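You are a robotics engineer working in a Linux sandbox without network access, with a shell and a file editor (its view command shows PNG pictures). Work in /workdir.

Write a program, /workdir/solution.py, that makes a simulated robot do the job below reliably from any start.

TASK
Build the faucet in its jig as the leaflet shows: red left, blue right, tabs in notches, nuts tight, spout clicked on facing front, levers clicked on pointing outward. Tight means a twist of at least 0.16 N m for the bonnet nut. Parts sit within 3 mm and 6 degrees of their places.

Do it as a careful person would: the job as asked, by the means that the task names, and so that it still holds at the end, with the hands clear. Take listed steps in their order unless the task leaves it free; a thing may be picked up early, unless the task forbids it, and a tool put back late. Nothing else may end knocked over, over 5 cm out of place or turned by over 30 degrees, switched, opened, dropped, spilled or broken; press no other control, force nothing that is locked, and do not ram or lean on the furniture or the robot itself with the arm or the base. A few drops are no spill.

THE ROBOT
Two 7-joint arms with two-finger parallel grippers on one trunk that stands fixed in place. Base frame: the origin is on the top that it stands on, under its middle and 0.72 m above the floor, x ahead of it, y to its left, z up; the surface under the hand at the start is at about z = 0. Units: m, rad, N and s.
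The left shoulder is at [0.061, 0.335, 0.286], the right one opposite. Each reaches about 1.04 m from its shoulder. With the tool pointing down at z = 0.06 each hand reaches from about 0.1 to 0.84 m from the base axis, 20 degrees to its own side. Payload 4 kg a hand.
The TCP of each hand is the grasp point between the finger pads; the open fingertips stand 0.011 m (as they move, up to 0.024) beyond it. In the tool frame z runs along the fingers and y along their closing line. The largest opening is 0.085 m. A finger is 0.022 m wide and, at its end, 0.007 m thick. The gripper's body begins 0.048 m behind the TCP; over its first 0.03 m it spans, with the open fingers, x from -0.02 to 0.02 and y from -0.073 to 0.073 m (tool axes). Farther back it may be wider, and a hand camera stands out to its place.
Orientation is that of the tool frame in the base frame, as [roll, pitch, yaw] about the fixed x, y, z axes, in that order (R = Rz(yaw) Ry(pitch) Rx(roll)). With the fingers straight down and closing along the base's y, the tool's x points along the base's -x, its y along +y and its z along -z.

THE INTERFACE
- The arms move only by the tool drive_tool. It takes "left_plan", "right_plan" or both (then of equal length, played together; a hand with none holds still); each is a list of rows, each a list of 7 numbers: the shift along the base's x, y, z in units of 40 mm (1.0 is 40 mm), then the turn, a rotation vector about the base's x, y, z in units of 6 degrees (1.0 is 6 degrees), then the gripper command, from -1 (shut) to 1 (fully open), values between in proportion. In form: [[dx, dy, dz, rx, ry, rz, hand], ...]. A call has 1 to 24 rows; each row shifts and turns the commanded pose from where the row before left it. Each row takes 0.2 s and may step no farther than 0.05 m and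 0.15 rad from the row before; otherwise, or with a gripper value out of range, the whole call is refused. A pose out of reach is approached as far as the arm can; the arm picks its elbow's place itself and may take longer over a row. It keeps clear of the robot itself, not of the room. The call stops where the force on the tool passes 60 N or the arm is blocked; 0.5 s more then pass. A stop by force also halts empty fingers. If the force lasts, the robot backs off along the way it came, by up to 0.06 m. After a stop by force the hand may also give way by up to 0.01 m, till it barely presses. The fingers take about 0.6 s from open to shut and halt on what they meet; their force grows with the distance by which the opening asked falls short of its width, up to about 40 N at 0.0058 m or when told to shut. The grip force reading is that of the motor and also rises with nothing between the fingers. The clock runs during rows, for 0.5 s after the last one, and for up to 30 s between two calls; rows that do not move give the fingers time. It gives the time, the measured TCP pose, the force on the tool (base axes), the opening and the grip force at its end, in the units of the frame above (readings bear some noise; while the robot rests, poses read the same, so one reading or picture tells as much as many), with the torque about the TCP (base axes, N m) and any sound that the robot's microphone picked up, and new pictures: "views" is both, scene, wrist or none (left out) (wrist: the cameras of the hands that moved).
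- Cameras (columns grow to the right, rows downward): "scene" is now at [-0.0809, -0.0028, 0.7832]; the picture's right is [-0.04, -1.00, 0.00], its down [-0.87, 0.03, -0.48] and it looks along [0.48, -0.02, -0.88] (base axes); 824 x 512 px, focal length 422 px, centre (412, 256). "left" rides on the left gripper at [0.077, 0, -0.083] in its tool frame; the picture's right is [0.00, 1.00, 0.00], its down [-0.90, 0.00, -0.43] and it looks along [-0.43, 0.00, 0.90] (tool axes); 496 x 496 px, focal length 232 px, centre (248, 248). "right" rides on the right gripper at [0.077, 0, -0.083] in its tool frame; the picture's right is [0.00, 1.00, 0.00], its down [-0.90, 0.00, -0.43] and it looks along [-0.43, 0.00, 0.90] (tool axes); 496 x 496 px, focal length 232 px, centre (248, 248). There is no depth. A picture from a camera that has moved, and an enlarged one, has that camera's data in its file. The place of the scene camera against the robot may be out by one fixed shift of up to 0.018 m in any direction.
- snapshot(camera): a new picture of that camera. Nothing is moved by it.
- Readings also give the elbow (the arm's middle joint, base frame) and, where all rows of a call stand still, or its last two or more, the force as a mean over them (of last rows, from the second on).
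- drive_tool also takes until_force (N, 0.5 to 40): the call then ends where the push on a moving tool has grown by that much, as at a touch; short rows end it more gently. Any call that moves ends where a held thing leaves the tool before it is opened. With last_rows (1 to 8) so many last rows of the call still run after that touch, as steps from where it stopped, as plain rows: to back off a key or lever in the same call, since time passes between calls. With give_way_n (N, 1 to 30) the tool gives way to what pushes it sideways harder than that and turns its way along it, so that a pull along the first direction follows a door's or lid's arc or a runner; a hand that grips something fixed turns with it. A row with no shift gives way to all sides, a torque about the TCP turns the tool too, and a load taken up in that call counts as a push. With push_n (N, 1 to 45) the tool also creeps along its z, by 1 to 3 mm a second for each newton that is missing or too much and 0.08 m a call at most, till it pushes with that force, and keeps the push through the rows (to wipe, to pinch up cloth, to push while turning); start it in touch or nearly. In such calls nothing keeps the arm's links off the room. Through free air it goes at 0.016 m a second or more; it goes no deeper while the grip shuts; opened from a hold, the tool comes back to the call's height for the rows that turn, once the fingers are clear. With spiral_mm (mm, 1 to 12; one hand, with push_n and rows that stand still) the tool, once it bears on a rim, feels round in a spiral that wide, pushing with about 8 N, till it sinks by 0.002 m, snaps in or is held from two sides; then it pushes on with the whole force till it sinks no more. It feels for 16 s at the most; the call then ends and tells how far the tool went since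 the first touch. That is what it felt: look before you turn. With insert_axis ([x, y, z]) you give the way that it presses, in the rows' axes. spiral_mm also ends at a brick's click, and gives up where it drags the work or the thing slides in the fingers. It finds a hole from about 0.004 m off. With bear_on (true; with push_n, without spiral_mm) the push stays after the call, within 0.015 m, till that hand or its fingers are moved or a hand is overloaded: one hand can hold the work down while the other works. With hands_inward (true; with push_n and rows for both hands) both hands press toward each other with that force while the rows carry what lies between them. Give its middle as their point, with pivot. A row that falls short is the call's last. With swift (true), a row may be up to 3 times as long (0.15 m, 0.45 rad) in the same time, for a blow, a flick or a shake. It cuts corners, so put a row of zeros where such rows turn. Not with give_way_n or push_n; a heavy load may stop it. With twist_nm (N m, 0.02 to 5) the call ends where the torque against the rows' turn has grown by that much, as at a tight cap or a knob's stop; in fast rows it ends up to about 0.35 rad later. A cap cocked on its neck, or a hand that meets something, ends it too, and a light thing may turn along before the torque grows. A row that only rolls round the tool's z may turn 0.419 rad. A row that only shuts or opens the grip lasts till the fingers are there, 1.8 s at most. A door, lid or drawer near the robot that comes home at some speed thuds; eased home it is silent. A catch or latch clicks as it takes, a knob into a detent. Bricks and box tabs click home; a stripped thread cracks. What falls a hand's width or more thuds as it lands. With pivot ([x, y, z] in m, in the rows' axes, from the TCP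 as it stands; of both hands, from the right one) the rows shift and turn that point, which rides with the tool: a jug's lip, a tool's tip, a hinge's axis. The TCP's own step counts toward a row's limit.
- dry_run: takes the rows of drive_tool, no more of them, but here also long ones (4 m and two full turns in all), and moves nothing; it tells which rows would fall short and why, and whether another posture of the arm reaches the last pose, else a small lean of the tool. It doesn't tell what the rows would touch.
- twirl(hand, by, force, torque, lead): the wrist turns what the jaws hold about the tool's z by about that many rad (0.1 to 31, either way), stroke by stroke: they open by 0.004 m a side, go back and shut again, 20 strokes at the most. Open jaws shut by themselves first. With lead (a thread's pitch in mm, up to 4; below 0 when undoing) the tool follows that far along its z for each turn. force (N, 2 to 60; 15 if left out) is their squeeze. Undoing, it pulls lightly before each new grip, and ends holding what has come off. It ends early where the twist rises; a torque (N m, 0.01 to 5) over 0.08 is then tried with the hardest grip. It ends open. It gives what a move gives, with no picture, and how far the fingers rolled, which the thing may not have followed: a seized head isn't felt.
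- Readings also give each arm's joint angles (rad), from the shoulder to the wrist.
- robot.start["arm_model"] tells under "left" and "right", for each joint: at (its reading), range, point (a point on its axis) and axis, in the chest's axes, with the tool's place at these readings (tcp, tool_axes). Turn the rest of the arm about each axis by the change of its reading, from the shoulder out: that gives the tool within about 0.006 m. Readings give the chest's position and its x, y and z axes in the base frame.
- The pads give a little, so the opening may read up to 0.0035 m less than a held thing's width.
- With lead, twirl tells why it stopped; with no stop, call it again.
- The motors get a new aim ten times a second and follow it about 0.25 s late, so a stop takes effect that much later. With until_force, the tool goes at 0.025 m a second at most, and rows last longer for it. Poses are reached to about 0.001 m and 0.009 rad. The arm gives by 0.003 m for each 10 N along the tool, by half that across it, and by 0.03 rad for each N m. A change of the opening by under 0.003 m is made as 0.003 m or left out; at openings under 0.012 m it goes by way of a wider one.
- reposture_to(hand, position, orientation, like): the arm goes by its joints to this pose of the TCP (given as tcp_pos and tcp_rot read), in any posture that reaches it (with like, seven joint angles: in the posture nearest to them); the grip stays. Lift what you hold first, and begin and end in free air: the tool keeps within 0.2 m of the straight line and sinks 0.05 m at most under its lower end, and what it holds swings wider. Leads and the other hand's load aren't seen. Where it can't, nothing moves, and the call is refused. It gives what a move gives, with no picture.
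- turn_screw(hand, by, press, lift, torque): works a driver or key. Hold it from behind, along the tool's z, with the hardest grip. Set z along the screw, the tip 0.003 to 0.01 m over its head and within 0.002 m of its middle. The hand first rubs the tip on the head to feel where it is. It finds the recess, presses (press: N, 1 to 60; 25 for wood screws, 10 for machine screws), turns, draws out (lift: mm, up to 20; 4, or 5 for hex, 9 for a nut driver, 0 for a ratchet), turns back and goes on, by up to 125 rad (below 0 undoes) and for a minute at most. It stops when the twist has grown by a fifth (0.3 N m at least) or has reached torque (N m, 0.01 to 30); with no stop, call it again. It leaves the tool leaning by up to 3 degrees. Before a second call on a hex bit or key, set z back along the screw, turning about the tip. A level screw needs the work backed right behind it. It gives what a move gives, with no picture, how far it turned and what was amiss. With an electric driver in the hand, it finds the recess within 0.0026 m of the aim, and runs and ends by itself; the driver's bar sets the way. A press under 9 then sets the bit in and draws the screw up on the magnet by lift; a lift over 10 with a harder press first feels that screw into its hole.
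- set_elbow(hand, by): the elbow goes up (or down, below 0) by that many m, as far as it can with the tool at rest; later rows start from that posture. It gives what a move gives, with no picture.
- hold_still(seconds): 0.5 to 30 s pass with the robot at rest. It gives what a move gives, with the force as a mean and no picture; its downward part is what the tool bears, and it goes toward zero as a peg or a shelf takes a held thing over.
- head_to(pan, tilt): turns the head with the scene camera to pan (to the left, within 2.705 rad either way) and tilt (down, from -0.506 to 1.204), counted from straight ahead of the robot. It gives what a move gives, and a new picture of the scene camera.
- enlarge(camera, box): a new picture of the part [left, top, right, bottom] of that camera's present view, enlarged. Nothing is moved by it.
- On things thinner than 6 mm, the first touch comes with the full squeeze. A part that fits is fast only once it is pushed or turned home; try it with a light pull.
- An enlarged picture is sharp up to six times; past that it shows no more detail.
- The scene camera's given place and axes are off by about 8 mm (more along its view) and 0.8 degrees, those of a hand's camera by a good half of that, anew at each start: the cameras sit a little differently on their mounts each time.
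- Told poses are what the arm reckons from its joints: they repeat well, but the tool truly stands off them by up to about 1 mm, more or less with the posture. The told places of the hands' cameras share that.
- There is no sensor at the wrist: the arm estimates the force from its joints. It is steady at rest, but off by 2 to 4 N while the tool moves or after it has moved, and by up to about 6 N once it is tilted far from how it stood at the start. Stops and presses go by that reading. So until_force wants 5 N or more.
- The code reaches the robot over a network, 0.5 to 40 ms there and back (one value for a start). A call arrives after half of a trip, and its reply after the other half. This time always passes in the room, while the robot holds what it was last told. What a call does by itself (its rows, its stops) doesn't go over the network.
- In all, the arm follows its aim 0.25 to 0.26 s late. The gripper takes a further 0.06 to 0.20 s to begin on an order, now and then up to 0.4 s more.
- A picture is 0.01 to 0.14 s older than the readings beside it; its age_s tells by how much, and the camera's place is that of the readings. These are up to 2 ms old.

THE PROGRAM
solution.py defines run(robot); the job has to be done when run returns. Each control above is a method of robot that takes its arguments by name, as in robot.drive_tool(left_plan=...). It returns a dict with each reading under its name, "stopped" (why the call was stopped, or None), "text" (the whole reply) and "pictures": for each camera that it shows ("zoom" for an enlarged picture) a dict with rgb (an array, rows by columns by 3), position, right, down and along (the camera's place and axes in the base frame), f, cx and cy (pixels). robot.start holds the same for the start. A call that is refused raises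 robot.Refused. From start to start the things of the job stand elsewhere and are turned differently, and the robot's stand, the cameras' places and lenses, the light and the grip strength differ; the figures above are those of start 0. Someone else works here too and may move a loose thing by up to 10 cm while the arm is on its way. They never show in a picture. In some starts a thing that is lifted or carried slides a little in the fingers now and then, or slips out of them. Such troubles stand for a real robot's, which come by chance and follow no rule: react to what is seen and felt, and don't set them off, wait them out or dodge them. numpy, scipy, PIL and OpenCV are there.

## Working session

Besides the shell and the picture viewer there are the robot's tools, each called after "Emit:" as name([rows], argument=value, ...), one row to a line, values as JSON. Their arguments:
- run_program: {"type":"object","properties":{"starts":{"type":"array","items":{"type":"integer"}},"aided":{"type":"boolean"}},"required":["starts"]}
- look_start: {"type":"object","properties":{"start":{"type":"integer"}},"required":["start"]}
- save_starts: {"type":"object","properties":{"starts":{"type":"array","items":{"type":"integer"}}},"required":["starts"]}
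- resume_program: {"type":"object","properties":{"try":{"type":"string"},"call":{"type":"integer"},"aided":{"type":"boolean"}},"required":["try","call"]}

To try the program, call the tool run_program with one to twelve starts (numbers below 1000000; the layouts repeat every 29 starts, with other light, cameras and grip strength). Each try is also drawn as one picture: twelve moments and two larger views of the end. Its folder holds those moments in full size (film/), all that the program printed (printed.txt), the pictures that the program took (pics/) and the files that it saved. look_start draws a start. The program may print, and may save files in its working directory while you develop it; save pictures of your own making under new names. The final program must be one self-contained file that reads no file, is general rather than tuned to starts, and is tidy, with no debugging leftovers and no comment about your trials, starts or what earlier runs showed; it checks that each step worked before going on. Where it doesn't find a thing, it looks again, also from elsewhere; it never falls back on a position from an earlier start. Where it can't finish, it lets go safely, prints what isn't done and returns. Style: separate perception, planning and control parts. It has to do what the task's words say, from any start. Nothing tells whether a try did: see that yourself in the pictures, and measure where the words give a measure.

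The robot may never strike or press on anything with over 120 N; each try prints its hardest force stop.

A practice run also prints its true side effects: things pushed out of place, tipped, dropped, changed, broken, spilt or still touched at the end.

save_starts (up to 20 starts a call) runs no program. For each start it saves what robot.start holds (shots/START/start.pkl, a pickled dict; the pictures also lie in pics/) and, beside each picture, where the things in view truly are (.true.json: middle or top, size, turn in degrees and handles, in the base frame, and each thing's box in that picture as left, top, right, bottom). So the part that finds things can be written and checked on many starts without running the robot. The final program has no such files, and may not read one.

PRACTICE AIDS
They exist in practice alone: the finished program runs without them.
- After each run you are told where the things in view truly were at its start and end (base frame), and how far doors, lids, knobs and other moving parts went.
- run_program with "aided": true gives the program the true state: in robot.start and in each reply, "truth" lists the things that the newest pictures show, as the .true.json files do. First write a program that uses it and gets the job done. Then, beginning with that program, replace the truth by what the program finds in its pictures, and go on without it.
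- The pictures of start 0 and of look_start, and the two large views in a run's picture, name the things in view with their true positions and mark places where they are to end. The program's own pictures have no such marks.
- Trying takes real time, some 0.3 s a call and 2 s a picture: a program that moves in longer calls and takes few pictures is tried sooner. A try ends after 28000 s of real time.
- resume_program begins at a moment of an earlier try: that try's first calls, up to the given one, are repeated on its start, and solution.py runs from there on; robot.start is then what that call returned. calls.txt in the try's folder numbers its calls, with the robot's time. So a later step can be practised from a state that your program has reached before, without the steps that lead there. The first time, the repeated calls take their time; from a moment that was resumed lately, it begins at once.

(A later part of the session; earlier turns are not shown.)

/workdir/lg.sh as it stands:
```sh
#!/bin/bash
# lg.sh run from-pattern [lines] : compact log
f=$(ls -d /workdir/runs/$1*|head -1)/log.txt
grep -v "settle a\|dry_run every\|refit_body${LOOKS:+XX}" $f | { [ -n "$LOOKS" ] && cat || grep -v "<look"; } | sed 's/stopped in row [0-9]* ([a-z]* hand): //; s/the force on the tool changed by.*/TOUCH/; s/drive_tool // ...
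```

View /workdir/v/m.png

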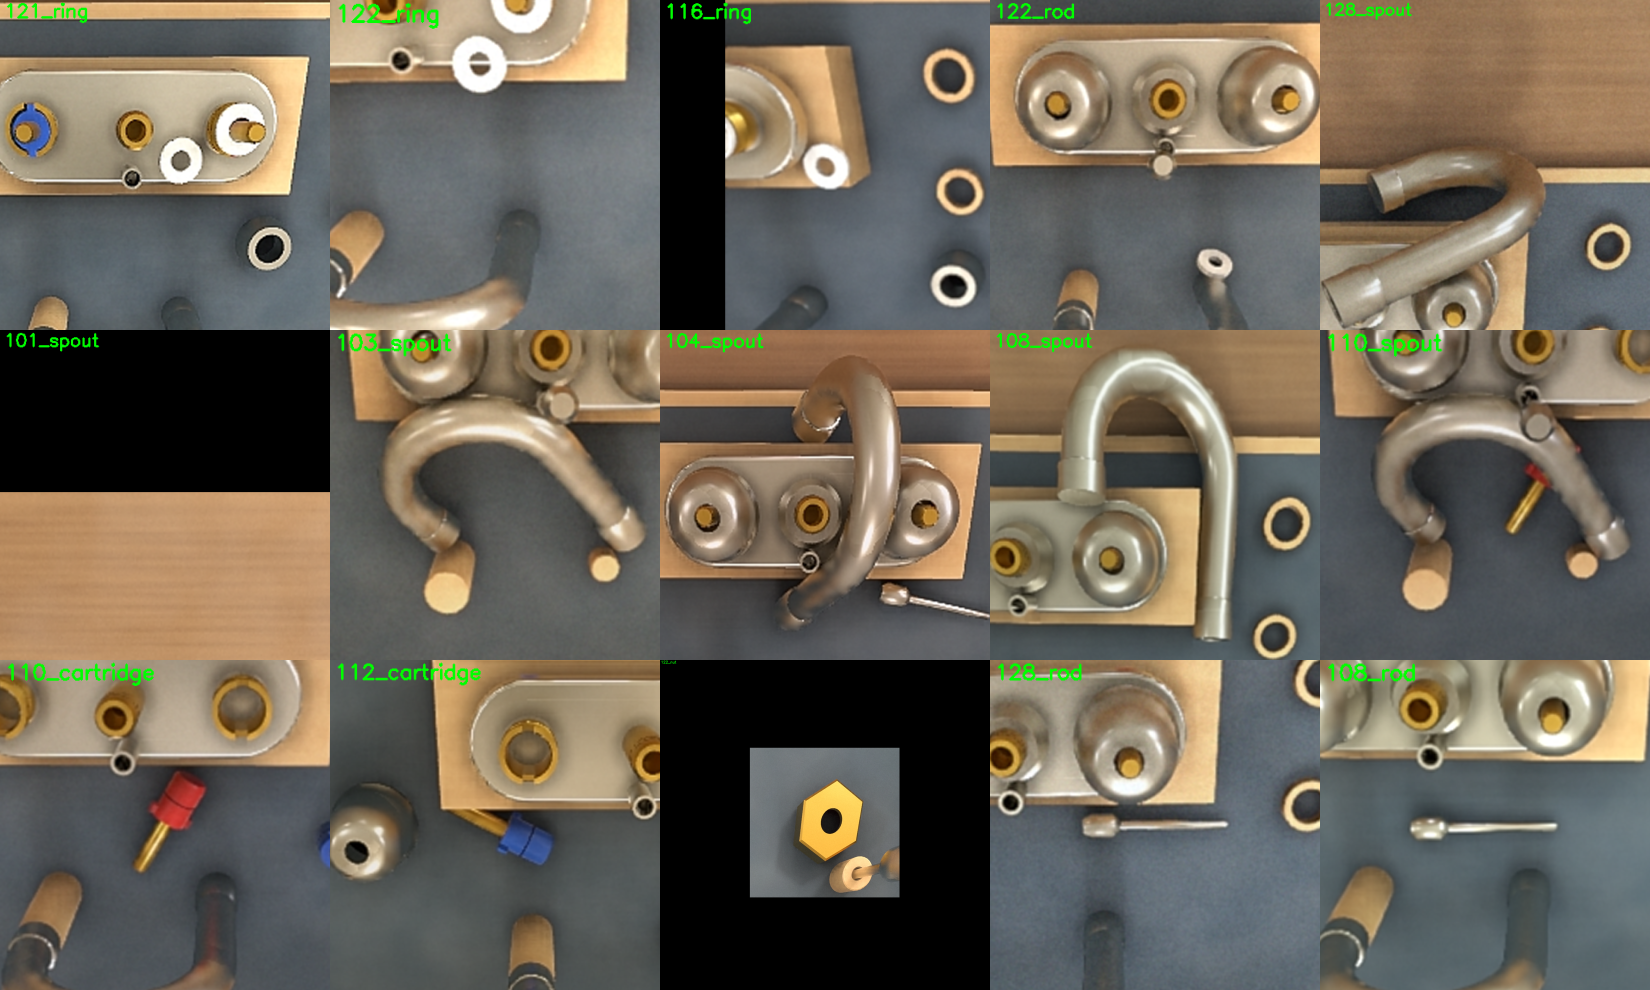

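```bash
cd /workdir && f(){ ./lg.sh "031*start$1" "fill $2" 3000 | grep "plan_step\|<take\|fit_in_hand\|push_on\|SETBACK\|<examine\|HOOK\|heard\|quality\|reach\|hold_at" | head -$3; }; echo 122; f 122 "lift rod" 22; echo 108; f 108 spout 14; echo 128; f 128 spout 36
```

```text
122
1217 <plan_step mounts True cost 0.89 w 13.6 lean 0.11 open 27.6 27.6 [639.4 -53.9 95.8 0. -0. 150.5] [419.9 37.1 147.7 0.1 0. 135.1] 
1221 <quality 0.77 [639.6 -53.6 11.8 0.1 -179.5] ERR[-0.4 -0.7 -0.2 0.1 0. ] 
1223 <take opening 13.5 of 13.6 
1225 HOOK DROP after 66.53 [[639. -54. 126.]
1229 SETBACK carry the part slipped out of the fingers
1250 <plan_step mounts True cost 8.49 w 13.6 lean 0.11 open 27.6 27.6 [566.9 -69.6 40. 11.8 -21.8 208.4] [409.4 19.7 143.9 51.6 -30.8 59.1] 
1254 <quality 0.37 [635.2 -32.2 12.5 84.9 -140.1] ERR[-0.7 -0.3 -1.1 -1.1 0. ] 
1257 <take opening 13.2 of 13.6 
1262 <fit_in_hand 1 0.69 change [0.3 0.3 0.1] [-0. 0. 0.2] ERR[-0.1 0.1 0.2 -0.8 0. ] 
1263 <hold_at miss [0.1 -0.1 -0.6] [0.1 -0.1 0.1] 
1264 <push_on at [0.4 23.7 0. 0. ] 
1265 <fit_in_hand 1 0.72 change [-0. 0.1 -0.3] [-0. 0.2 0.1] ERR[0. 0.8 -0.3 -0.8 0. ] 
1267 <hold_at miss [0. -0.2 0.7] [-0.1 0.2 0. ] 
1268 <push_on at [0.2 24.1 0.2 0. ] 
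1269 <fit_in_hand 1 0.7 change [0.3 0.1 -0.3] [-0. 0.4 0.2] ERR[0. 0.9 -0.3 -1.3 0. ] 
1271 <push_on at [1.8 20.4 0.6 0. ] 
1274 <hold_at miss [-0.4 0.1 -0.5] [-0.3 0.5 0. ] 
1275 <push_on at [0.8 -1.6 0.8 0. ] 
1283 <examine False off place [1.7 -1.6 0.8 0. ] fast False ERR[2.3 8.6 33.1 -7.2 0. ] (7.2s)
1308 <examine False off place [0.2 -0. 0. 0. ] fast False ERR[3.2 10. 34.7 -7.9 0. ] (6.4s)
1359 <examine False off place [0.3 -0. 0. 0. ] fast False ERR[3.1 9.9 34.7 -7.9 0. ] (6.7s)
1449 <examine False off place [0.2 -0. 0. 0. ] fast False ERR[3.3 9.8 34.8 -7.9 0. ] (7.1s)
108
 653 <plan_step mounts True cost 0.36 w 20.8 lean 0.12 open 34.8 34.8 [459.3 -58.1 104.4 -0. 0. 179.8] [420.1 61.5 177.7 0.1 0.1 90.8] 
 657 <quality 0.17 [459.7 -57.8 12.7 0.1 180. ] ERR[-0.1 0.2 -0.6 0.1 -0. ] 
 661 <take opening 20.9 of 20.8 
 663 HOOK DROP after 141.0 [[459. -60. 134.]
 668 SETBACK carry the part slipped out of the fingers
 690 <plan_step mounts False cost 21.31 w 20.8 lean 91.67 open 34.8 34.8 [479.5 -34.5 42.5 13. 6.7 200.6] [440.2 198.8 30.7 -6.7 13. 290.6] (3.0s)
 694 <quality 0.55 [407.4 -56.6 25.3 91.6 -69. ] ERR[-2.4 0. 0.9 0.6 0. ] 
 700 <take opening 22.3 of 20.8 
 707 <fit_in_hand 2 0.57 change [0.6 3.9 -0.6] [0.5 -0.7 -3.3] ERR[0.4 -2.2 0.3 0.8 0. ] (1.1s)
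 711 <hold_at miss [-0.6 0.2 0.2] [0.2 -0. -0. ] 
 721 <plan_step mounts True cost 14.92 w 20.8 lean 0.12 open 26.8 26.8 [440.3 213.4 31.5 -44.9 13.8 119. ] [436.7 71.5 172. -30.7 51.6 210.9] 
 726 <quality 0.53 [464.1 128.9 23.6 95.5 21.6] ERR[1.3 -1. -0.3 0.5 0. ] 
 729 <take opening 22.0 of 20.8 
 734 . {} t 1293.8 [440.5 175.5 202.2] F [2.3 1.8 -0.5] w 0.0 the held thing left the tool; the comman ['heard: thud, thud']
128
 772 <plan_step mounts True cost 0.37 w 20.8 lean 0.21 open 34.8 34.8 [459.9 -57.3 104.5 -0. 0. 180.1] [421.9 61.5 177.8 0.2 0.1 90.4] 
 776 <quality 0.28 [460.3 -57.4 12.8 0.1 -179.8] ERR[0.5 0.6 -0.5 0.1 0.2] 
 779 <take opening 20.8 of 20.8 
 781 HOOK DROP after 172.19 [[462. -57. 134.]
 783 . {} t 1334.3 [421. 61.4 207.6] F [1.1 0. -0.4] w 29.1 None ['heard: thud']
 785 SETBACK carry the part slipped out of the fingers
 806 <examine False off place [1.6 -0. 0. 0.4] fast False ERR[19.5 -230.6 143.8 -90.8 0. ] (3.3s)
 825 <plan_step mounts True cost 14.19 w 20.8 lean 0.22 open 34.8 34.8 [355. 322.3 26.9 41.2 -4.7 84.2] [403.3 62.1 175.4 0.1 -49.9 179.9] 
 830 <quality 0.56 [364.7 411.5 12.7 91. -5.7] ERR[0.5 1.7 0.5 0. 0. ] 
 833 <take opening 22.4 of 20.8 
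 839 <fit_in_hand 2 0.26 change [-0.2 1.4 -3.1] [0.3 -2.2 -1.5] ERR[-0.7 -0.8 -8.1 -5.7 0.8] (1.1s)
 841 <fit_in_hand 2 0.26 change [-0.6 -0.5 -1.6] [0.3 -0.6 0.5] ERR[-1.5 -1. -7. -5.3 0.7] (1.2s)
 843 <fit_in_hand 2 0.24 change [-0.9 -1.6 -14.9] [1.1 -4.5 0.8] ERR[-8.3 -1. 2.5 -0.7 1. ] (1.1s)
 847 <hold_at miss [1.8 2.3 3.1] [0.4 -0.5 0.8] 
 848 <push_on at [1.6 21. 0.4 0.6] 
 850 <fit_in_hand 2 0.26 change [-2.3 2.1 -11.5] [-1.1 -10.7 -1.7] ERR[-14.6 0.7 2. 8.8 9.6] (1.3s)
 852 <fit_in_hand 2 0.33 change [0.8 0.7 0.6] [-0.4 0.2 -0.6] ERR[-13.9 0.8 0.8 8.7 9.6] (1.2s)
 856 <hold_at miss [-0.1 -0.1 -0.3] [0.2 0.2 -0. ] 
 857 <push_on at [0.1 14.6 0.2 -0. ] 
 859 <fit_in_hand 2 0.19 change [2.7 0.2 -25.5] [16.8 0.6 -7.5] ERR[-52.8 -1. 11.2 -10. 28.3] (1.1s)
 861 <fit_in_hand 2 0.24 change [-0.1 0. -0.4] [0. -0.2 -0.2] ERR[-53. -0.9 11.2 -10.1 28.4] 
 863 <fit_in_hand 2 0.26 change [0.4 -0.3 0.3] [-0.3 0.9 0.4] ERR[-53.3 -0.8 11.4 -9.3 27.9] 
 865 <push_on at [26.4 23.7 2.4 22.3] 
 868 . {} t 1465.1 [422.2 62.4 171.8] F [-2.8 7.7 14.5] w 21.6 None ['left hand out of reach, approached as far as the arm can: row 5 (row 5: joint 4, 7 at its end (1 is 
 869 . {} t 1465.8 [422. 62. 171.8] F [-3.6 8.5 12.7] w 21.6 None ['left hand out of reach, approached as far as the arm can: row 1 (row 1: joint 4, 7 at its end (1 is at
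 871 <hold_at miss [-5.6 -0.4 4.1] [1.3 -0.1 7.8] 
 872 <push_on at [5. 25.4 1.7 8. ] 
 874 <fit_in_hand 2 0.3 change [0.1 2.9 -14.4] [-1.3 -28.1 -2. ] ERR[-31.1 3.5 13.6 20.1 24. ] (1.1s)
 876 <fit_in_hand 2 0.31 change [0.6 1.6 0.2] [-0.2 -0.4 -1.3] ERR[-30.5 3.4 12.9 20.5 24.3] (1.3s)
 877 . {'push_n': 8, 'spiral_mm': 3} t 1488.1 [420.5 63.4 162.3] F [4. -2.2 3. ] w 20.8 None ['left hand out of reach, approached as far as the arm can: row 6 (row 6: joi
 878 <push_on at [9.6 16.6 27.8 10.1] 
 881 . {} t 1491.4 [419. 62.8 168.6] F [-0.3 0.4 -1.2] w 20.8 None ['left hand out of reach, approached as far as the arm can: row 1 (row 1: joint 4, 6 at its end (1 is a
 882 . {} t 1492.1 [420.3 62.3 168. ] F [-0.7 1.9 -1.2] w 20.8 None ['left hand out of reach, approached as far as the arm can: row 1 (row 1: joint 4, 6 at its end (1 is 
 883 . {} t 1492.8 [420.2 61.6 167.9] F [-1.9 3.2 -4.4] w 20.8 None ['left hand out of reach, approached as far as the arm can: row 1 (row 1: joint 4, 6 at its end (1 is 
 884 . {} t 1493.5 [420.4 61.1 167.6] F [-0.2 5.4 -3.5] w 20.8 None ['left hand out of reach, approached as far as the arm can: row 1 (row 1: joint 4, 6 at its end (1 is 
 884 <hold_at miss [-19.9 -0.2 7.4] [4.9 24.6 9.6] 
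```

```bash
cd /workdir && grep "refit_body\|<calibrate" runs/031_start122/log.txt | sed 's/  */ /g' | cut -c1-70 | head -20; f(){ ./lg.sh "031*start$1" "fill $2" 3000 | grep "plan_step\|<take\|SETBACK\|HOOK\|heard\|quality\|reach\|grip\|inspect\|locate [a-z ]* 0.[3-9]\|locate [a-z ]* 0.2[89]" | head -$3 | tail -n +${4:-8}; }; echo 122; f 122 "right ring" 20; echo 122nut; f 122 "left nut" 30; echo 128nut; f 128 "right nut" 26
```

```text
 33 <calibrate 0.65 [419.7 61.6 0. 0.1 179.9] [419.2 -8.5 -0. 0. 179.9
 75 <refit_body 0.64 [419.9 61.6 -0. 0.1 179.7] 
 115 <refit_body 0.63 [418.9 62.2 -0. 0.1 179.8] 
 143 <refit_body 0.68 [418.8 61.8 -0. 0.1 180. ] 
 182 <refit_body 0.62 [418.8 62.2 -0.1 0.1 179.8] 
 219 <refit_body 0.63 [418.6 62.1 -0.1 0.1 179.8] 
 296 <refit_body 0.62 [418.7 62.1 -0.1 0.1 179.8] 
 333 <refit_body 0.61 [418.7 62.3 -0.2 0.1 179.8] 
 411 <refit_body 0.6 [418.8 62.1 -0.2 0.1 179.8] 
 488 <refit_body 0.61 [418.9 62. -0.2 0.1 179.8] 
 565 <refit_body 0.64 [418.9 61.9 -0.2 0.1 179.7] 
 644 <refit_body 0.63 [418.9 62. -0.3 0.1 179.8] 
 721 <refit_body 0.63 [418.7 62.2 -0.3 0.1 179.8] 
 799 <refit_body 0.6 [418.7 61.9 -0.3 0.1 179.8] 
 965 <refit_body 0.58 [ 419.5 61.9 -0.3 0.1 -179.4] 
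1108 <refit_body 0.64 [ 419.4 61.3 -0.3 0.1 -179.4] 
1148 <refit_body 0.64 [ 420.3 61.1 -0.3 0.1 -179.6] 
1211 <refit_body 0.6 [ 419.8 60.4 -0.2 0.1 -179.9] 
1283 <refit_body 0.48 [ 421. 61.2 -0.2 0.1 -179.7] 
1308 <refit_body 0.57 [ 420.7 61.1 -0.2 0.1 -179.3] 
122
 158 HOOK DROP after 260.5 [[629. 16. 73.]
 162 SETBACK carry the part slipped out of the fingers
 177 <locate rod 0.65 [639.3 -53.9 12.7 0. -179. ] ERR[-0.7 -0.9 0.7 0. 0. ] 
 177 <locate blue lever 0.59 [194.1 76.8 10.8 0. -89.3] ERR[-0.6 -0.5 -0.4 0. 0.7] 
 177 <locate spout 0.57 [459.3 -59.1 12. 0. -180. ] ERR[-0.6 -1.1 -1.3 0. 0. ] 
 177 <locate red lever 0.57 [134.2 76.6 9.9 0. -91.7] ERR[-1.5 -0.7 -1.2 0. -1.7] 
 177 <locate nut 0.6 [694.8 80.9 10.6 0. 60.6] ERR[-0.2 -1.1 -1.4 0. 0.6] 
 177 <locate nut 0.58 [692.6 27.8 10.8 0. 37.1] ERR[-0.4 -1.2 -1.1 0. 0.1] 
 177 <locate collar 0.67 [561.6 156.9 1.4 0. 59.6] ERR[-0.4 -1.1 1.4 0. 0. ] 
 177 <locate bell 0.43 [189.9 -26.8 11.2 0. -3.1] ERR[-1.1 -0.8 -0.8 0. 0. ] 
 177 <locate bell 0.43 [207.9 178.3 0.8 0. 62.6] ERR[-0.1 -0.7 0.8 0. 0. ] 
 195 <locate rod 0.56 [638.7 -52.8 13. 0. -179.4] ERR[-1.3 0.2 1. 0. 0. ] 
 195 <locate blue lever 0.52 [193.7 75.9 11. 0. -88.2] ERR[-0.5 -1.3 -0.1 0. 1.8] 
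122nut
 882 inspect
 902 <locate rod 0.62 [639.2 -54.1 12.2 0. -178.8] ERR[-0.8 -1.1 0.2 0. 0. ] 
 902 <locate blue lever 0.56 [193.8 76.5 10.4 0. -89.9] ERR[-1.1 -0.7 -0.7 0. 0.1] 
 902 <locate spout 0.6 [459.1 -58.9 12.4 0. -180. ] ERR[-0.8 -0.9 -0.9 0. 0. ] 
 902 <locate red lever 0.55 [133.8 76.5 9.4 0. -91.3] ERR[-1.7 -0.7 -1.7 0. -1.3] 
 902 <locate nut 0.6 [694.8 80.9 11.7 0. 60.7] ERR[-0.2 -1.1 -0.3 0. 0.7] 
 902 <locate collar 0.67 [561.8 157. -0.5 0. 59.7] ERR[-0.2 -1. -0.5 0. 0. ] 
 902 <locate bell 0.42 [189.8 -27. 11.1 0. -2.8] ERR[-1.2 -1. -0.9 0. 0. ] 
 902 <locate bell 0.45 [207.5 178.4 0.2 0. 63.9] ERR[-0.5 -0.6 0.2 0. 0. ] 
 902 <locate nut 0.46 [665.2 -67.6 11.6 0. 27.9] ERR[-0.8 -1.6 -0.3 0. -1.1] 
 902 <locate nut 0.46 [665.2 -67.6 11.6 0. 28. ] ERR[-0.8 -1.6 -0.4 0. -1. ] 
 902 inspect
 907 <locate nut 0.65 [694.6 81.1 11.2 0. 59.8] ERR[-0.4 -0.9 -0.8 0. -0.2] 
 908 <plan_step mounts True cost 1.28 w 31 lean 0.1 open 45 45 [694.6 81.1 38.4 -0. -0. 149.8] [469.8 61.6 107.8 0.1 0.1 149.8] 
 909 grip 45.1
 912 <quality 0.77 [694.6 81.2 11.3 0.2 59.7] ERR[-0.4 -0.8 -0.7 0.2 -0.3] 
 914 grip 30.8
 914 <take opening 30.8 of 31 
 916 HOOK DROP after 199.79 [[695. 81. 68.]
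 920 SETBACK carry the part slipped out of the fingers
 935 <locate rod 0.59 [638.8 -53.7 12.7 0. -179.1] ERR[-1.2 -0.7 0.7 0. 0. ] 
 935 <locate blue lever 0.57 [194. 76.9 10.9 0. -89.8] ERR[-0.9 -0.4 -0.2 0. 0.2] 
 935 <locate spout 0.57 [458.9 -59. 12. 0. -180. ] ERR[-1. -1. -1.3 0. 0. ] 
128nut
 414 inspect
 420 <locate nut 0.78 [478.7 207.2 -0.1 0. 30. ] ERR[-0.3 0.2 -0.1 0. -0. ] 
 421 <plan_step mounts True cost 1.31 w 31 lean 0.17 open 45 45 [478.7 207.2 27.1 0. 0. 180. ] [369.8 60.8 108.2 0.1 0.1 135.6] 
 422 grip 45.2
 425 <quality 0.78 [479.4 207.6 -0.1 0.3 30.1] ERR[0.4 0.6 -0.1 0.3 0.1] 
 428 grip 30.7
 428 <take opening 30.7 of 31 
 430 HOOK DROP after 19.76 [[478. 208. 58.]
 433 SETBACK carry the part slipped out of the fingers
 448 <locate rod 0.63 [640.6 -54.5 12.9 2.5 -179.7] ERR[-0. -0.8 0.9 0.5 0. ] 
 448 <locate blue lever 0.59 [194.1 77. 10.4 0. -89.1] ERR[-0.5 -0.2 -0.7 0. 0.9] 
 448 <locate red lever 0.56 [134.2 76.9 10.3 0. -90.2] ERR[-0.9 -0.4 -0.9 0. -0.2] 
 448 <locate spout 0.54 [459.4 -58.4 12.7 0. -179.9] ERR[-0.5 -0.5 -0.6 0. 0.1] 
 448 <locate collar 0.63 [539.6 15.5 12.4 0. -0.6] ERR[-0.4 -0.5 0.4 0. 0. ] 
 448 <locate bell 0.47 [188.4 154.1 -1.1 0. 2.6] ERR[-0.6 0.1 -1.1 0. 0. ] 
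 448 <locate bell 0.41 [228.4 -34.5 11.2 0. -63.2] ERR[-0.6 -0.5 -0.8 0. 0. ] 
 448 <locate nut 0.59 [480.4 204.5 -1.1 0. 29.6] ERR[-0.6 0.5 -1.1 0. 0.6] 
 448 <locate nut 0.59 [480.4 204.5 -1.1 0. 29.5] ERR[-0.6 0.5 -1.1 0. 0.5] 
 448 inspect
```

```bash
cd /workdir; ls; wc -l src/*.py; ls t/cases; cat build.sh; cat t/ed.py
```

```text
__pycache__
build.sh
d1.npy
dev.py
faucet.py
lens.pkl
lg.sh
lib.py
loc.pkl
m2.py
m3.py
m4.py
meas.py
mont.py
pics
runs
shots
show.py
side.pkl
solution.py
src
start0
t
t_cal.py
t_col.py
t_dbg.py
t_fall.py
t_loc.py
t_mat.py
t_plan.py
t_shape.py
t_side.py
t_sp.py
t_sur.py
tab.py
tail.py
v
   302 src/a_geometry.py
   279 src/b_shapes.py
   578 src/c_perception.py
   564 src/d_planning.py
   664 src/e_control.py
  2387 total
031_101_bell.pkl
031_101_spout.pkl
031_103_spout.pkl
031_104_rod.pkl
031_104_spout.pkl
031_108_rod.pkl
031_108_spout.pkl
031_110_cartridge.pkl
031_110_spout.pkl
031_112_cartridge.pkl
031_116_ring.pkl
031_121_ring.pkl
031_122_nut.pkl
031_122_ring.pkl
031_122_rod.pkl
031_128_rod.pkl
031_128_spout.pkl
#!/bin/sh
# ./build.sh: faucet.py and a dev solution.py; ./build.sh final: the clean solution.py
cd /workdir; cat src/[a-z]_*.py > faucet.py
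if [ "$1" = final ]; then cp faucet.py solution.py; else cat faucet.py tail.py > solution.py; fi
import sys
def rep(f,*pairs):
    p='/workdir/src/'+[x for x in __import__('os').listdir('/workdir/src') if x.startswith(f)][0]
    s=open(p).read()
    for a,b in zip(pairs[::2],pairs[1::2]):
        assert s.count(a)==1,(s.count(a),a)
        s=s.replace(a,b)
    open(p,'w').write(s)
```

```bash
cd /workdir; sed -n 1,420p src/e_control.py
```

```text
# ======================================================================================
# Control: moving an arm, and carrying the steps out.
# ======================================================================================

ATTEMPTS = 14              # moves spent on one place before it is given up
NUT_TORQUE = 0.35          # N m; comfortably over what the leaflet calls tight


class Setback(Exception):
    """Something did not go as planned; the step is looked at and tried again."""


class Impasse(Exception):
    """The job cannot go on."""


def enlarged(robot, camera, whole, local, radius):
    """An enlarged picture of the room round a point, which is given in the camera's frame."""
    size = np.array(whole.rgb.shape[1::-1])
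    half = int(np.clip(whole.focal * radius / local[2], 25, size.min() / 2 - 1))
    corner = np.clip(whole.centre + whole.focal * local[:2] / local[2] - half, 0, size - 2 * half).astype(int)
    box_ = [*corner.tolist(), *(corner + 2 * half).tolist()]
    return robot.enlarge(camera=camera, box=box_)['pictures']['zoom']


class Arm:
    """One arm with its gripper and camera."""
    EASY_JOINTS = np.radians([10, 28, -45, 82, 20, 80, -55])    # hand ahead, elbow up and a little out

    def __init__(self, robot, hand, reply):
        self.robot, self.hand = robot, hand
        self.reach, self.lens = Reach(robot.start, hand), Lens()
        self.reply, self.clicks = robot.start, 0
        self.whole_view = View(robot.start['pictures'][hand], self.lens)
        self.mount = inverse(self.pose) @ self.whole_view.pose
        self.reply = reply
        self.aim, self.command = self.state, 1.0
        self.easy_pose = to_pose([420, self.reach.side * 120, 340, 0, 0, 180])

    @property
    def pose(self):
        pose = shift(*np.multiply(self.reply[self.hand + '_tcp_pos'], 1000))
        pose[:3, :3] = Rotation.from_euler('xyz', self.reply[self.hand + '_tcp_rot']).as_matrix()
        return pose

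    @property
    def joints(self):
        return np.degrees(self.reply[self.hand + '_joint angles'])

    @property
    def state(self):
        return self.reach.state(self.pose, self.joints[6])

    @property
    def is_contorted(self):
        """Whether the shoulder or the wrist has flipped over, so that joints run into their ends."""
        _, raising, upper_roll, _, lower_roll, bending, _ = self.joints
        return (abs(upper_roll) > (100 if raising < 0 else 155)
                or abs(lower_roll) > (90 if bending < 0 else 140))

    @property
    def opening(self):
        return self.reply[self.hand + '_opening'] * 1000

    @property
    def force(self):
        return np.array(self.reply[self.hand + '_ft_force'])

    def note(self, reply):
        self.reply = reply
        self.clicks += any(line.startswith('heard') and ('snap' in line or 'click' in line)
                           for line in reply['text'].splitlines())
        return reply['stopped']

    def rows(self, states):
        poses = [to_pose(state) for state in [self.aim, *states]]
        return [np.r_[(second - first)[:3, 3] / 40, rotation_vector(second @ inverse(first)) / 6,
                      self.command].tolist() for first, second in itertools.pairwise(poses)]

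    def drive(self, states, **options):
        """Pass through the states; give the reason if the arm was stopped."""
        for first in range(0, len(states), 24):
            chunk = states[first:first + 24]
            stopped = self.note(self.robot.drive_tool(**{self.hand + '_plan': self.rows(chunk)}, **options))
            self.aim = chunk[-1]
            if stopped or 'push_n' in options or 'out of reach' in self.reply['text']:
                self.aim = to_state(self.pose, self.aim[5] if not stopped else self.state[5])
                return stopped
        return None

    def move(self, pose, step=20.0, **options):
        """Go straight to a nearby pose."""
        return self.drive(between(self.aim, to_state(pose, self.aim[5]), step, 6), **options)

    def mind_elbow(self):
        """Bring the elbow back up if it has wandered, lest it swing out into the room."""
        swivel = self.reach.swivel(self.pose, np.multiply(self.reply[self.hand + '_elbow'], 1000))
        if not -20 < swivel < 60:
            self.note(self.robot.set_elbow(hand=self.hand, by=0.1))
            self.aim = self.state

    def take_easy_posture(self):
        """Go by the joints to a high pose with room to move every way. The hand must be high already."""
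        stopped = self.note(self.robot.reposture_to(
            hand=self.hand, position=(self.easy_pose[:3, 3] / 1000).tolist(), like=self.EASY_JOINTS.tolist(),
            orientation=Rotation.from_matrix(self.easy_pose[:3, :3]).as_euler('xyz').tolist()))
        self.aim = self.state
        return stopped

    def follow(self, corners):
        """Go along a route, gently off and on at each corner, but not beyond a corner that is missed."""
        for corner in corners:
            self.mind_elbow()
            states = between(self.aim, corner, 38, 7.5)
            if len(states) > 2:
                states = [(self.aim + states[0]) / 2, *states[:-1], (states[-2] + corner) / 2, corner]
            stopped = self.drive(states)
            if stopped:
                return stopped
            if np.linalg.norm(self.aim - corner) > 8:
                break
        for _ in range(4):
            if np.linalg.norm(self.pose[:3, 3] - self.aim[:3]) < 2:
                break
            before = self.pose[:3, 3]
            self.drive([self.aim])
            if np.linalg.norm(self.pose[:3, 3] - before) < 0.5:
                self.aim = self.state
        return None

    def park(self):
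        """Lift the hand and take it out to its own side."""
        height = max(self.aim[2], 400)
        self.follow([np.r_[self.aim[:2], height, self.aim[3:]],
                     np.array([350, self.reach.side * 400, height, 0, 0, self.aim[5]])])

    def settle(self, pose, point, tolerance):
        """Bring the tool to a pose so that a point of its frame is where it should be."""
        for gain in (1.0, 0.7, 0.6, 0.5):
            miss = apply(pose, point) - apply(self.pose, point)
            twist = rotation_vector(pose @ inverse(self.pose))
            twist *= np.linalg.norm(twist) > 0.7
            if np.linalg.norm(miss * [1, 1, 0.6]) < tolerance and not twist.any():
                break
            pivot = apply(self.pose, point)
            change = shift(*(pivot + gain * miss)) @ turn(*gain * twist) @ shift(*-pivot)
            stopped = self.move(change @ to_pose(self.aim))
            if stopped:
                return stopped
        return None

    def advance(self, vector, force, step=5.0):
        """Shift the tool till the push on it has grown by a force; give the reason if it was stopped."""
        return self.move(shift(*vector) @ to_pose(self.aim), step, until_force=force)

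    def feel_for_hole(self):
        """Push down lightly and go round in a spiral till the held part sinks."""
        return self.drive([self.aim] * 6, push_n=8, insert_axis=[0, 0, -1], spiral_mm=3)

    def bear_down(self, force, depth):
        """Push down ever harder, till the tool has sunk that far, something clicks, or it stays put.

        The arm gives sideways under the load, and each step makes up for that to keep the push straight.
        """
        start, idle, clicks, stalls = self.pose[:3, 3], self.force, self.clicks, 0
        for _ in range(30):
            before, push = self.pose[:3, 3], self.force - idle
            if stalls > 2 or self.clicks > clicks or start[2] - before[2] >= depth:
                break
            sideways = 0.7 * (start - before)[:2] + 0.05 * push[:2]
            if self.move(shift(*sideways, -np.clip(0.35 * (force - push[2]), -2, 4)) @ to_pose(self.aim)):
                break
            stalls += push[2] > force - 5 and before[2] - self.pose[2, 3] < 0.2
        self.move(self.pose)

    def grip(self, opening):
        self.command = float(np.clip(opening / 42.5 - 1, -1, 1))
        return self.drive([self.aim])

    def can_follow(self, poses):
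        """Ask the robot whether the arm gets through these poses."""
        states = [self.aim, *[self.reach.state(pose) for pose in poses]]
        states = [state for pair in itertools.pairwise(states) for state in between(*pair, 250, 60)]
        try:
            reply = self.robot.dry_run(**{self.hand + '_plan': self.rows(states[:24])})
        except self.robot.Refused:
            return True
        return 'fall short' not in reply['text']

    def twirl(self, **options):
        stopped = self.note(self.robot.twirl(hand=self.hand, **options))
        self.aim, self.command = self.state, float(np.clip(self.opening / 42.5 - 1, -1, 1))
        return stopped

    def look(self, point, radius):
        """An enlarged picture of the room round a point."""
        local = apply(inverse(self.pose @ self.mount @ self.lens.offset), point)
        picture = enlarged(self.robot, self.hand, self.whole_view, local, radius)
        return View(picture, self.lens, Thing(gripper_shape(round(self.opening)), self.pose))


class Builder:
    """Carries out the leaflet's steps with one arm, while the other stays out of the way."""

    def __init__(self, robot):
        self.robot, self.world = robot, World()
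        self.places = leaflet_places(make_kinds())
        self.filled = {}                 # the part on each place that is done
        self.arm = self.head_view = None
        self.held = self.in_hand = None  # the part between the fingers, and its pose in the tool frame
        self.width = 0.0                 # its width there
        self.failed_grips = []           # tool poses in which a part could not be taken

    # ---- moving ----------------------------------------------------------------------

    def check_hold(self, stopped):
        if self.held and ('left the tool' in (stopped or '') or self.arm.opening < self.width - 5):
            self.world.loose.remove(self.held)
            self.held = None
            raise Setback('the part slipped out of the fingers')

    def check(self, stopped, what):
        self.check_hold(stopped)
        if stopped:
            raise Setback(f'{what}: {stopped}')

    def go(self, state):
        """Go to a state if there is a free way; tell whether there was."""
        arm = self.arm
        for reserve in (0, 10, 20):
            route = plan_route(self.world, arm.reach, arm.aim, state, arm.opening, self.held, self.in_hand,
                               reserve)
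            if route is None:
                break
            self.check(arm.follow(route), 'the hand was stopped on its way')
            if np.linalg.norm(arm.aim - state) < 30:
                return True
        return False

    def untangle(self):
        """Give a contorted arm its easy posture back, high over the table."""
        arm = self.arm
        if arm.is_contorted and self.go(np.r_[arm.easy_pose[:3, 3], arm.aim[3:]]):
            if np.linalg.norm((arm.pose - arm.easy_pose)[:3, 3] * [0.4, 0.4, 1]) < 50:
                self.check(arm.take_easy_posture(), 'the arm was stopped')

    def travel(self, pose):
        self.untangle()
        if not self.go(self.arm.reach.state(pose)):
            raise Setback('there is no free way for the hand')
        miss = inverse(pose) @ self.arm.pose
        if np.linalg.norm(miss[:3, 3]) > 15 or np.linalg.norm(rotation_vector(miss)) > 10:
            raise Setback('the arm does not get there')

    def withdraw(self, opening):
        """Let go, and draw the fingers back the way they point."""
        if self.held:
            self.held.pose, self.held = self.arm.pose @ self.in_hand, None
        self.arm.grip(opening)
        self.arm.move(to_pose(self.arm.aim) @ shift(z=-BACK_OFF), 12)

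    # ---- looking ---------------------------------------------------------------------

    def find_kit(self):
        """Find the board with the head's camera, and choose the arm that is in front of the faucet."""
        reply, arms = self.robot.start, []
        for hand in ('left', 'right'):
            arms.append(Arm(self.robot, hand, reply))
            arms[-1].park()
            reply = arms[-1].reply
        for pan, tilt in ((0, 1.05), (0.3, 0.95), (-0.3, 0.95), (0, 1.2)):
            self.head_view = View(self.robot.head_to(pan=pan, tilt=tilt)['pictures']['scene'], Lens())
            self.world.put_board(shift(420))
            if find_board(self.world, [self.head_view], 200, around(60), 4) > 0.3:
                self.arm = arms[0] if self.world.body.pose[1, 1] < 0 else arms[1]
                return self.check(self.arm.take_easy_posture(), 'the arm was stopped')
        raise Impasse('the board is not in sight')

    def views_from(self, stops):
        """Pictures from those of the stops (tool pose, aim, radius) to which there is a way."""
        arm, views = self.arm, []
        for tool, point, radius in stops:
            self.untangle()
            if self.go(arm.reach.state(tool)):
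                if arm.opening < 80:
                    arm.grip(85)
                views.append(arm.look(point, radius))
        return views

    def wide_views(self, round_):
        return self.views_from(plan_sweep(self.world, self.arm.reach, self.arm.pose, round_))

    def close_views(self, thing, radius):
        tools = plan_views(self.world, self.arm.reach, self.arm.mount, thing, self.arm.pose, radius)
        return self.views_from([(tool, thing.middle, radius) for tool in tools])

    def learn_kit(self):
        """Measure the board and the body with the hand's camera, and the cameras' own errors."""
        world, seeming = self.world, self.world.board.pose
        for round_ in range(3):
            wide = self.wide_views(round_)
            balance_colours(world, wide)
            find_board(world, wide, 45, [-3, 0, 3], 1.5)
            close = self.views_from(plan_calibration(world))
            if calibrate(world, close, wide) > 0.5:
                align_lens(world, self.head_view, seeming)
                world.loose = spot_parts(world, wide, self.missing())
                return
        raise Impasse('the faucet body could not be measured')

    def missing(self):
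        """The kinds of the parts that are still needed and whose whereabouts are not known."""
        wanted = [place.kind for place in self.places if place not in self.filled]
        for part in self.world.loose:
            wanted.remove(part.kind)
        return wanted

    def survey(self, place):
        """Look for the missing parts, from elsewhere too, till they are found or one for a place is."""
        world = self.world
        for round_ in range(6):
            views = self.wide_views(round_)
            world.loose = [part for part in world.loose if still_there(world, views, part)]
            for fallen in (False, True):
                world.loose += spot_parts(world, views, self.missing(), fallen)
            if round_ == 0 and place.kind in self.missing():
                self.look_on(place)
            if not self.missing() or round_ >= 2 and any(part.kind is place.kind for part in world.loose):
                return
            if round_ == 2:
                world.phantoms = []
        raise Impasse(f'no loose {place.kind.name} is to be seen')

    def look_on(self, place):
        """See whether a missing part has come to lie on its place."""
        part = Part(place.kind, place.poses(self.world)[0])
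        if self.examine(part, place, place.entry, 1.3 * LEAST_QUALITY):
            self.world.loose.append(part)

    def inspect(self, part):
        """Measure a loose part from close by; tell whether it is there."""
        return measure(self.world, part, self.close_views(part, part.shape.radius + 22))

    def examine(self, part, place, highest, least=LEAST_QUALITY):
        """Measure the body, and a part at its place or up to some height over it; tell if it is there."""
        world, scene = self.world, joined(part, self.world.body)
        views = self.close_views(scene, scene.shape.radius + 4)
        refit_body(world, views, but=part)
        home = place.nearest(world, part.pose)
        spins = (-14, -7, 0, 7, 14) if place.period else around(5, 60) if place.finish == 'screw' else (0,)
        levels = [[shift(z=z) @ home @ turn(z=spin) for spin in spins] for z in np.arange(0, highest, 7.5)]
        heights, others = np.arange(-1.5, 6.1, 1.5), world.things(but=part)
        share, seen = max((locate(world, part.kind, views, poses, 3, heights, others) for poses in levels),
                          key=lambda found: found[0])
        if share > least:
            part.pose = seen.pose
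        return share > least

    def look_in_hand(self):
        """Measure how the held part sits between the fingers; look again if it has moved much.

        The hand's camera sees a long part end on, so the head's camera helps with it.
        """
        arm, part, head = self.arm, self.held, self.head_view
        for widening in (16, 28, 20):
            part.pose = before = arm.pose @ self.in_hand
            aim = apply(before, part.shape.middle * [0, 0, 0.8])
            views = [arm.look(aim, min(part.shape.radius, 55) + widening)]
            if part.shape.high[2] > (100 if widening == 16 else 70) and head.covers(part.middle, 30):
                local = apply(inverse(head.pose), part.middle)
                picture = enlarged(self.robot, 'scene', head, local, part.shape.radius + 40)
                views.append(View(picture, head.lens, views[0].hand))
            share = fit_in_hand(part, views, self.width)
            if share > 0.6 * LEAST_QUALITY:
                self.in_hand = inverse(arm.pose) @ part.pose
            if share > LEAST_QUALITY and np.linalg.norm((part.pose - before)[:3, 3]) < 6:
                return

    # ---- handling --------------------------------------------------------------------

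    def is_possible(self, part, transfer):
        """Whether the arm gets through a transfer, with a grip that has not failed before."""
        first, last = part.pose @ transfer.grasp.pose, transfer.goal @ transfer.grasp.pose
        for tool in self.failed_grips:
            change = inverse(tool) @ first
            if np.linalg.norm(change[:3, 3]) < 6 and np.linalg.norm(rotation_vector(change)) < 12:
                return False
        return self.arm.can_follow([first @ shift(z=-BACK_OFF), first, shift(z=60) @ first,
                                    shift(z=60) @ last, last, last @ shift(z=-BACK_OFF)])

    def take(self, part, transfer):
        """Grip a part, after a last look from just above. For a flat one the fingers feel for the floor."""
        arm, grasp, before, others = self.arm, transfer.grasp, part.pose, self.world.things(but=part)
        self.failed_grips.append(part.pose @ grasp.pose)
        part.misses += 1
        arm.grip(transfer.opening)
        self.travel(part.pose @ grasp.pose @ shift(z=-BACK_OFF))
        view = arm.look(part.middle, min(part.shape.radius, 60) + 14)
        fit(part, [view], [1, 1, 0.3, 0.5, 0.5, 1.5], others, start=1.5)
        moved = np.linalg.norm((part.pose - before)[:3, 3])
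        if moved > 3.5 or quality(part, [view], others) < 0.4 * LEAST_QUALITY:
            part.pose = before
            raise Setback('the part is no longer where it was')
        tool, tips = part.pose @ grasp.pose, [0, 0, fingertip(grasp.width)]
        self.check(arm.settle(tool @ shift(z=-BACK_OFF), tips, 1.0), 'the hand was stopped above the part')
        flat = np.max(part.points[:, 2] - self.world.floor(part.middle)) < 7
        stopped = arm.advance((BACK_OFF + 4 * flat) * tool[:3, 2], 9)
        if stopped and np.linalg.norm(arm.pose[:3, 3] - tool[:3, 3]) > 2.5 + 2 * flat:
            arm.move(tool @ shift(z=-BACK_OFF), 12)
            raise Setback('the fingers met something on their way to the part')
        if flat:
            arm.move(arm.pose @ shift(z=fingertip(arm.opening) - fingertip(grasp.width)))
        else:
            arm.settle(tool, tips, 0.8)
        arm.grip(0)
        if not grasp.width - 4 < arm.opening < grasp.width + 2:
            self.withdraw(transfer.opening)
            raise Setback('the fingers did not close on the part')
```

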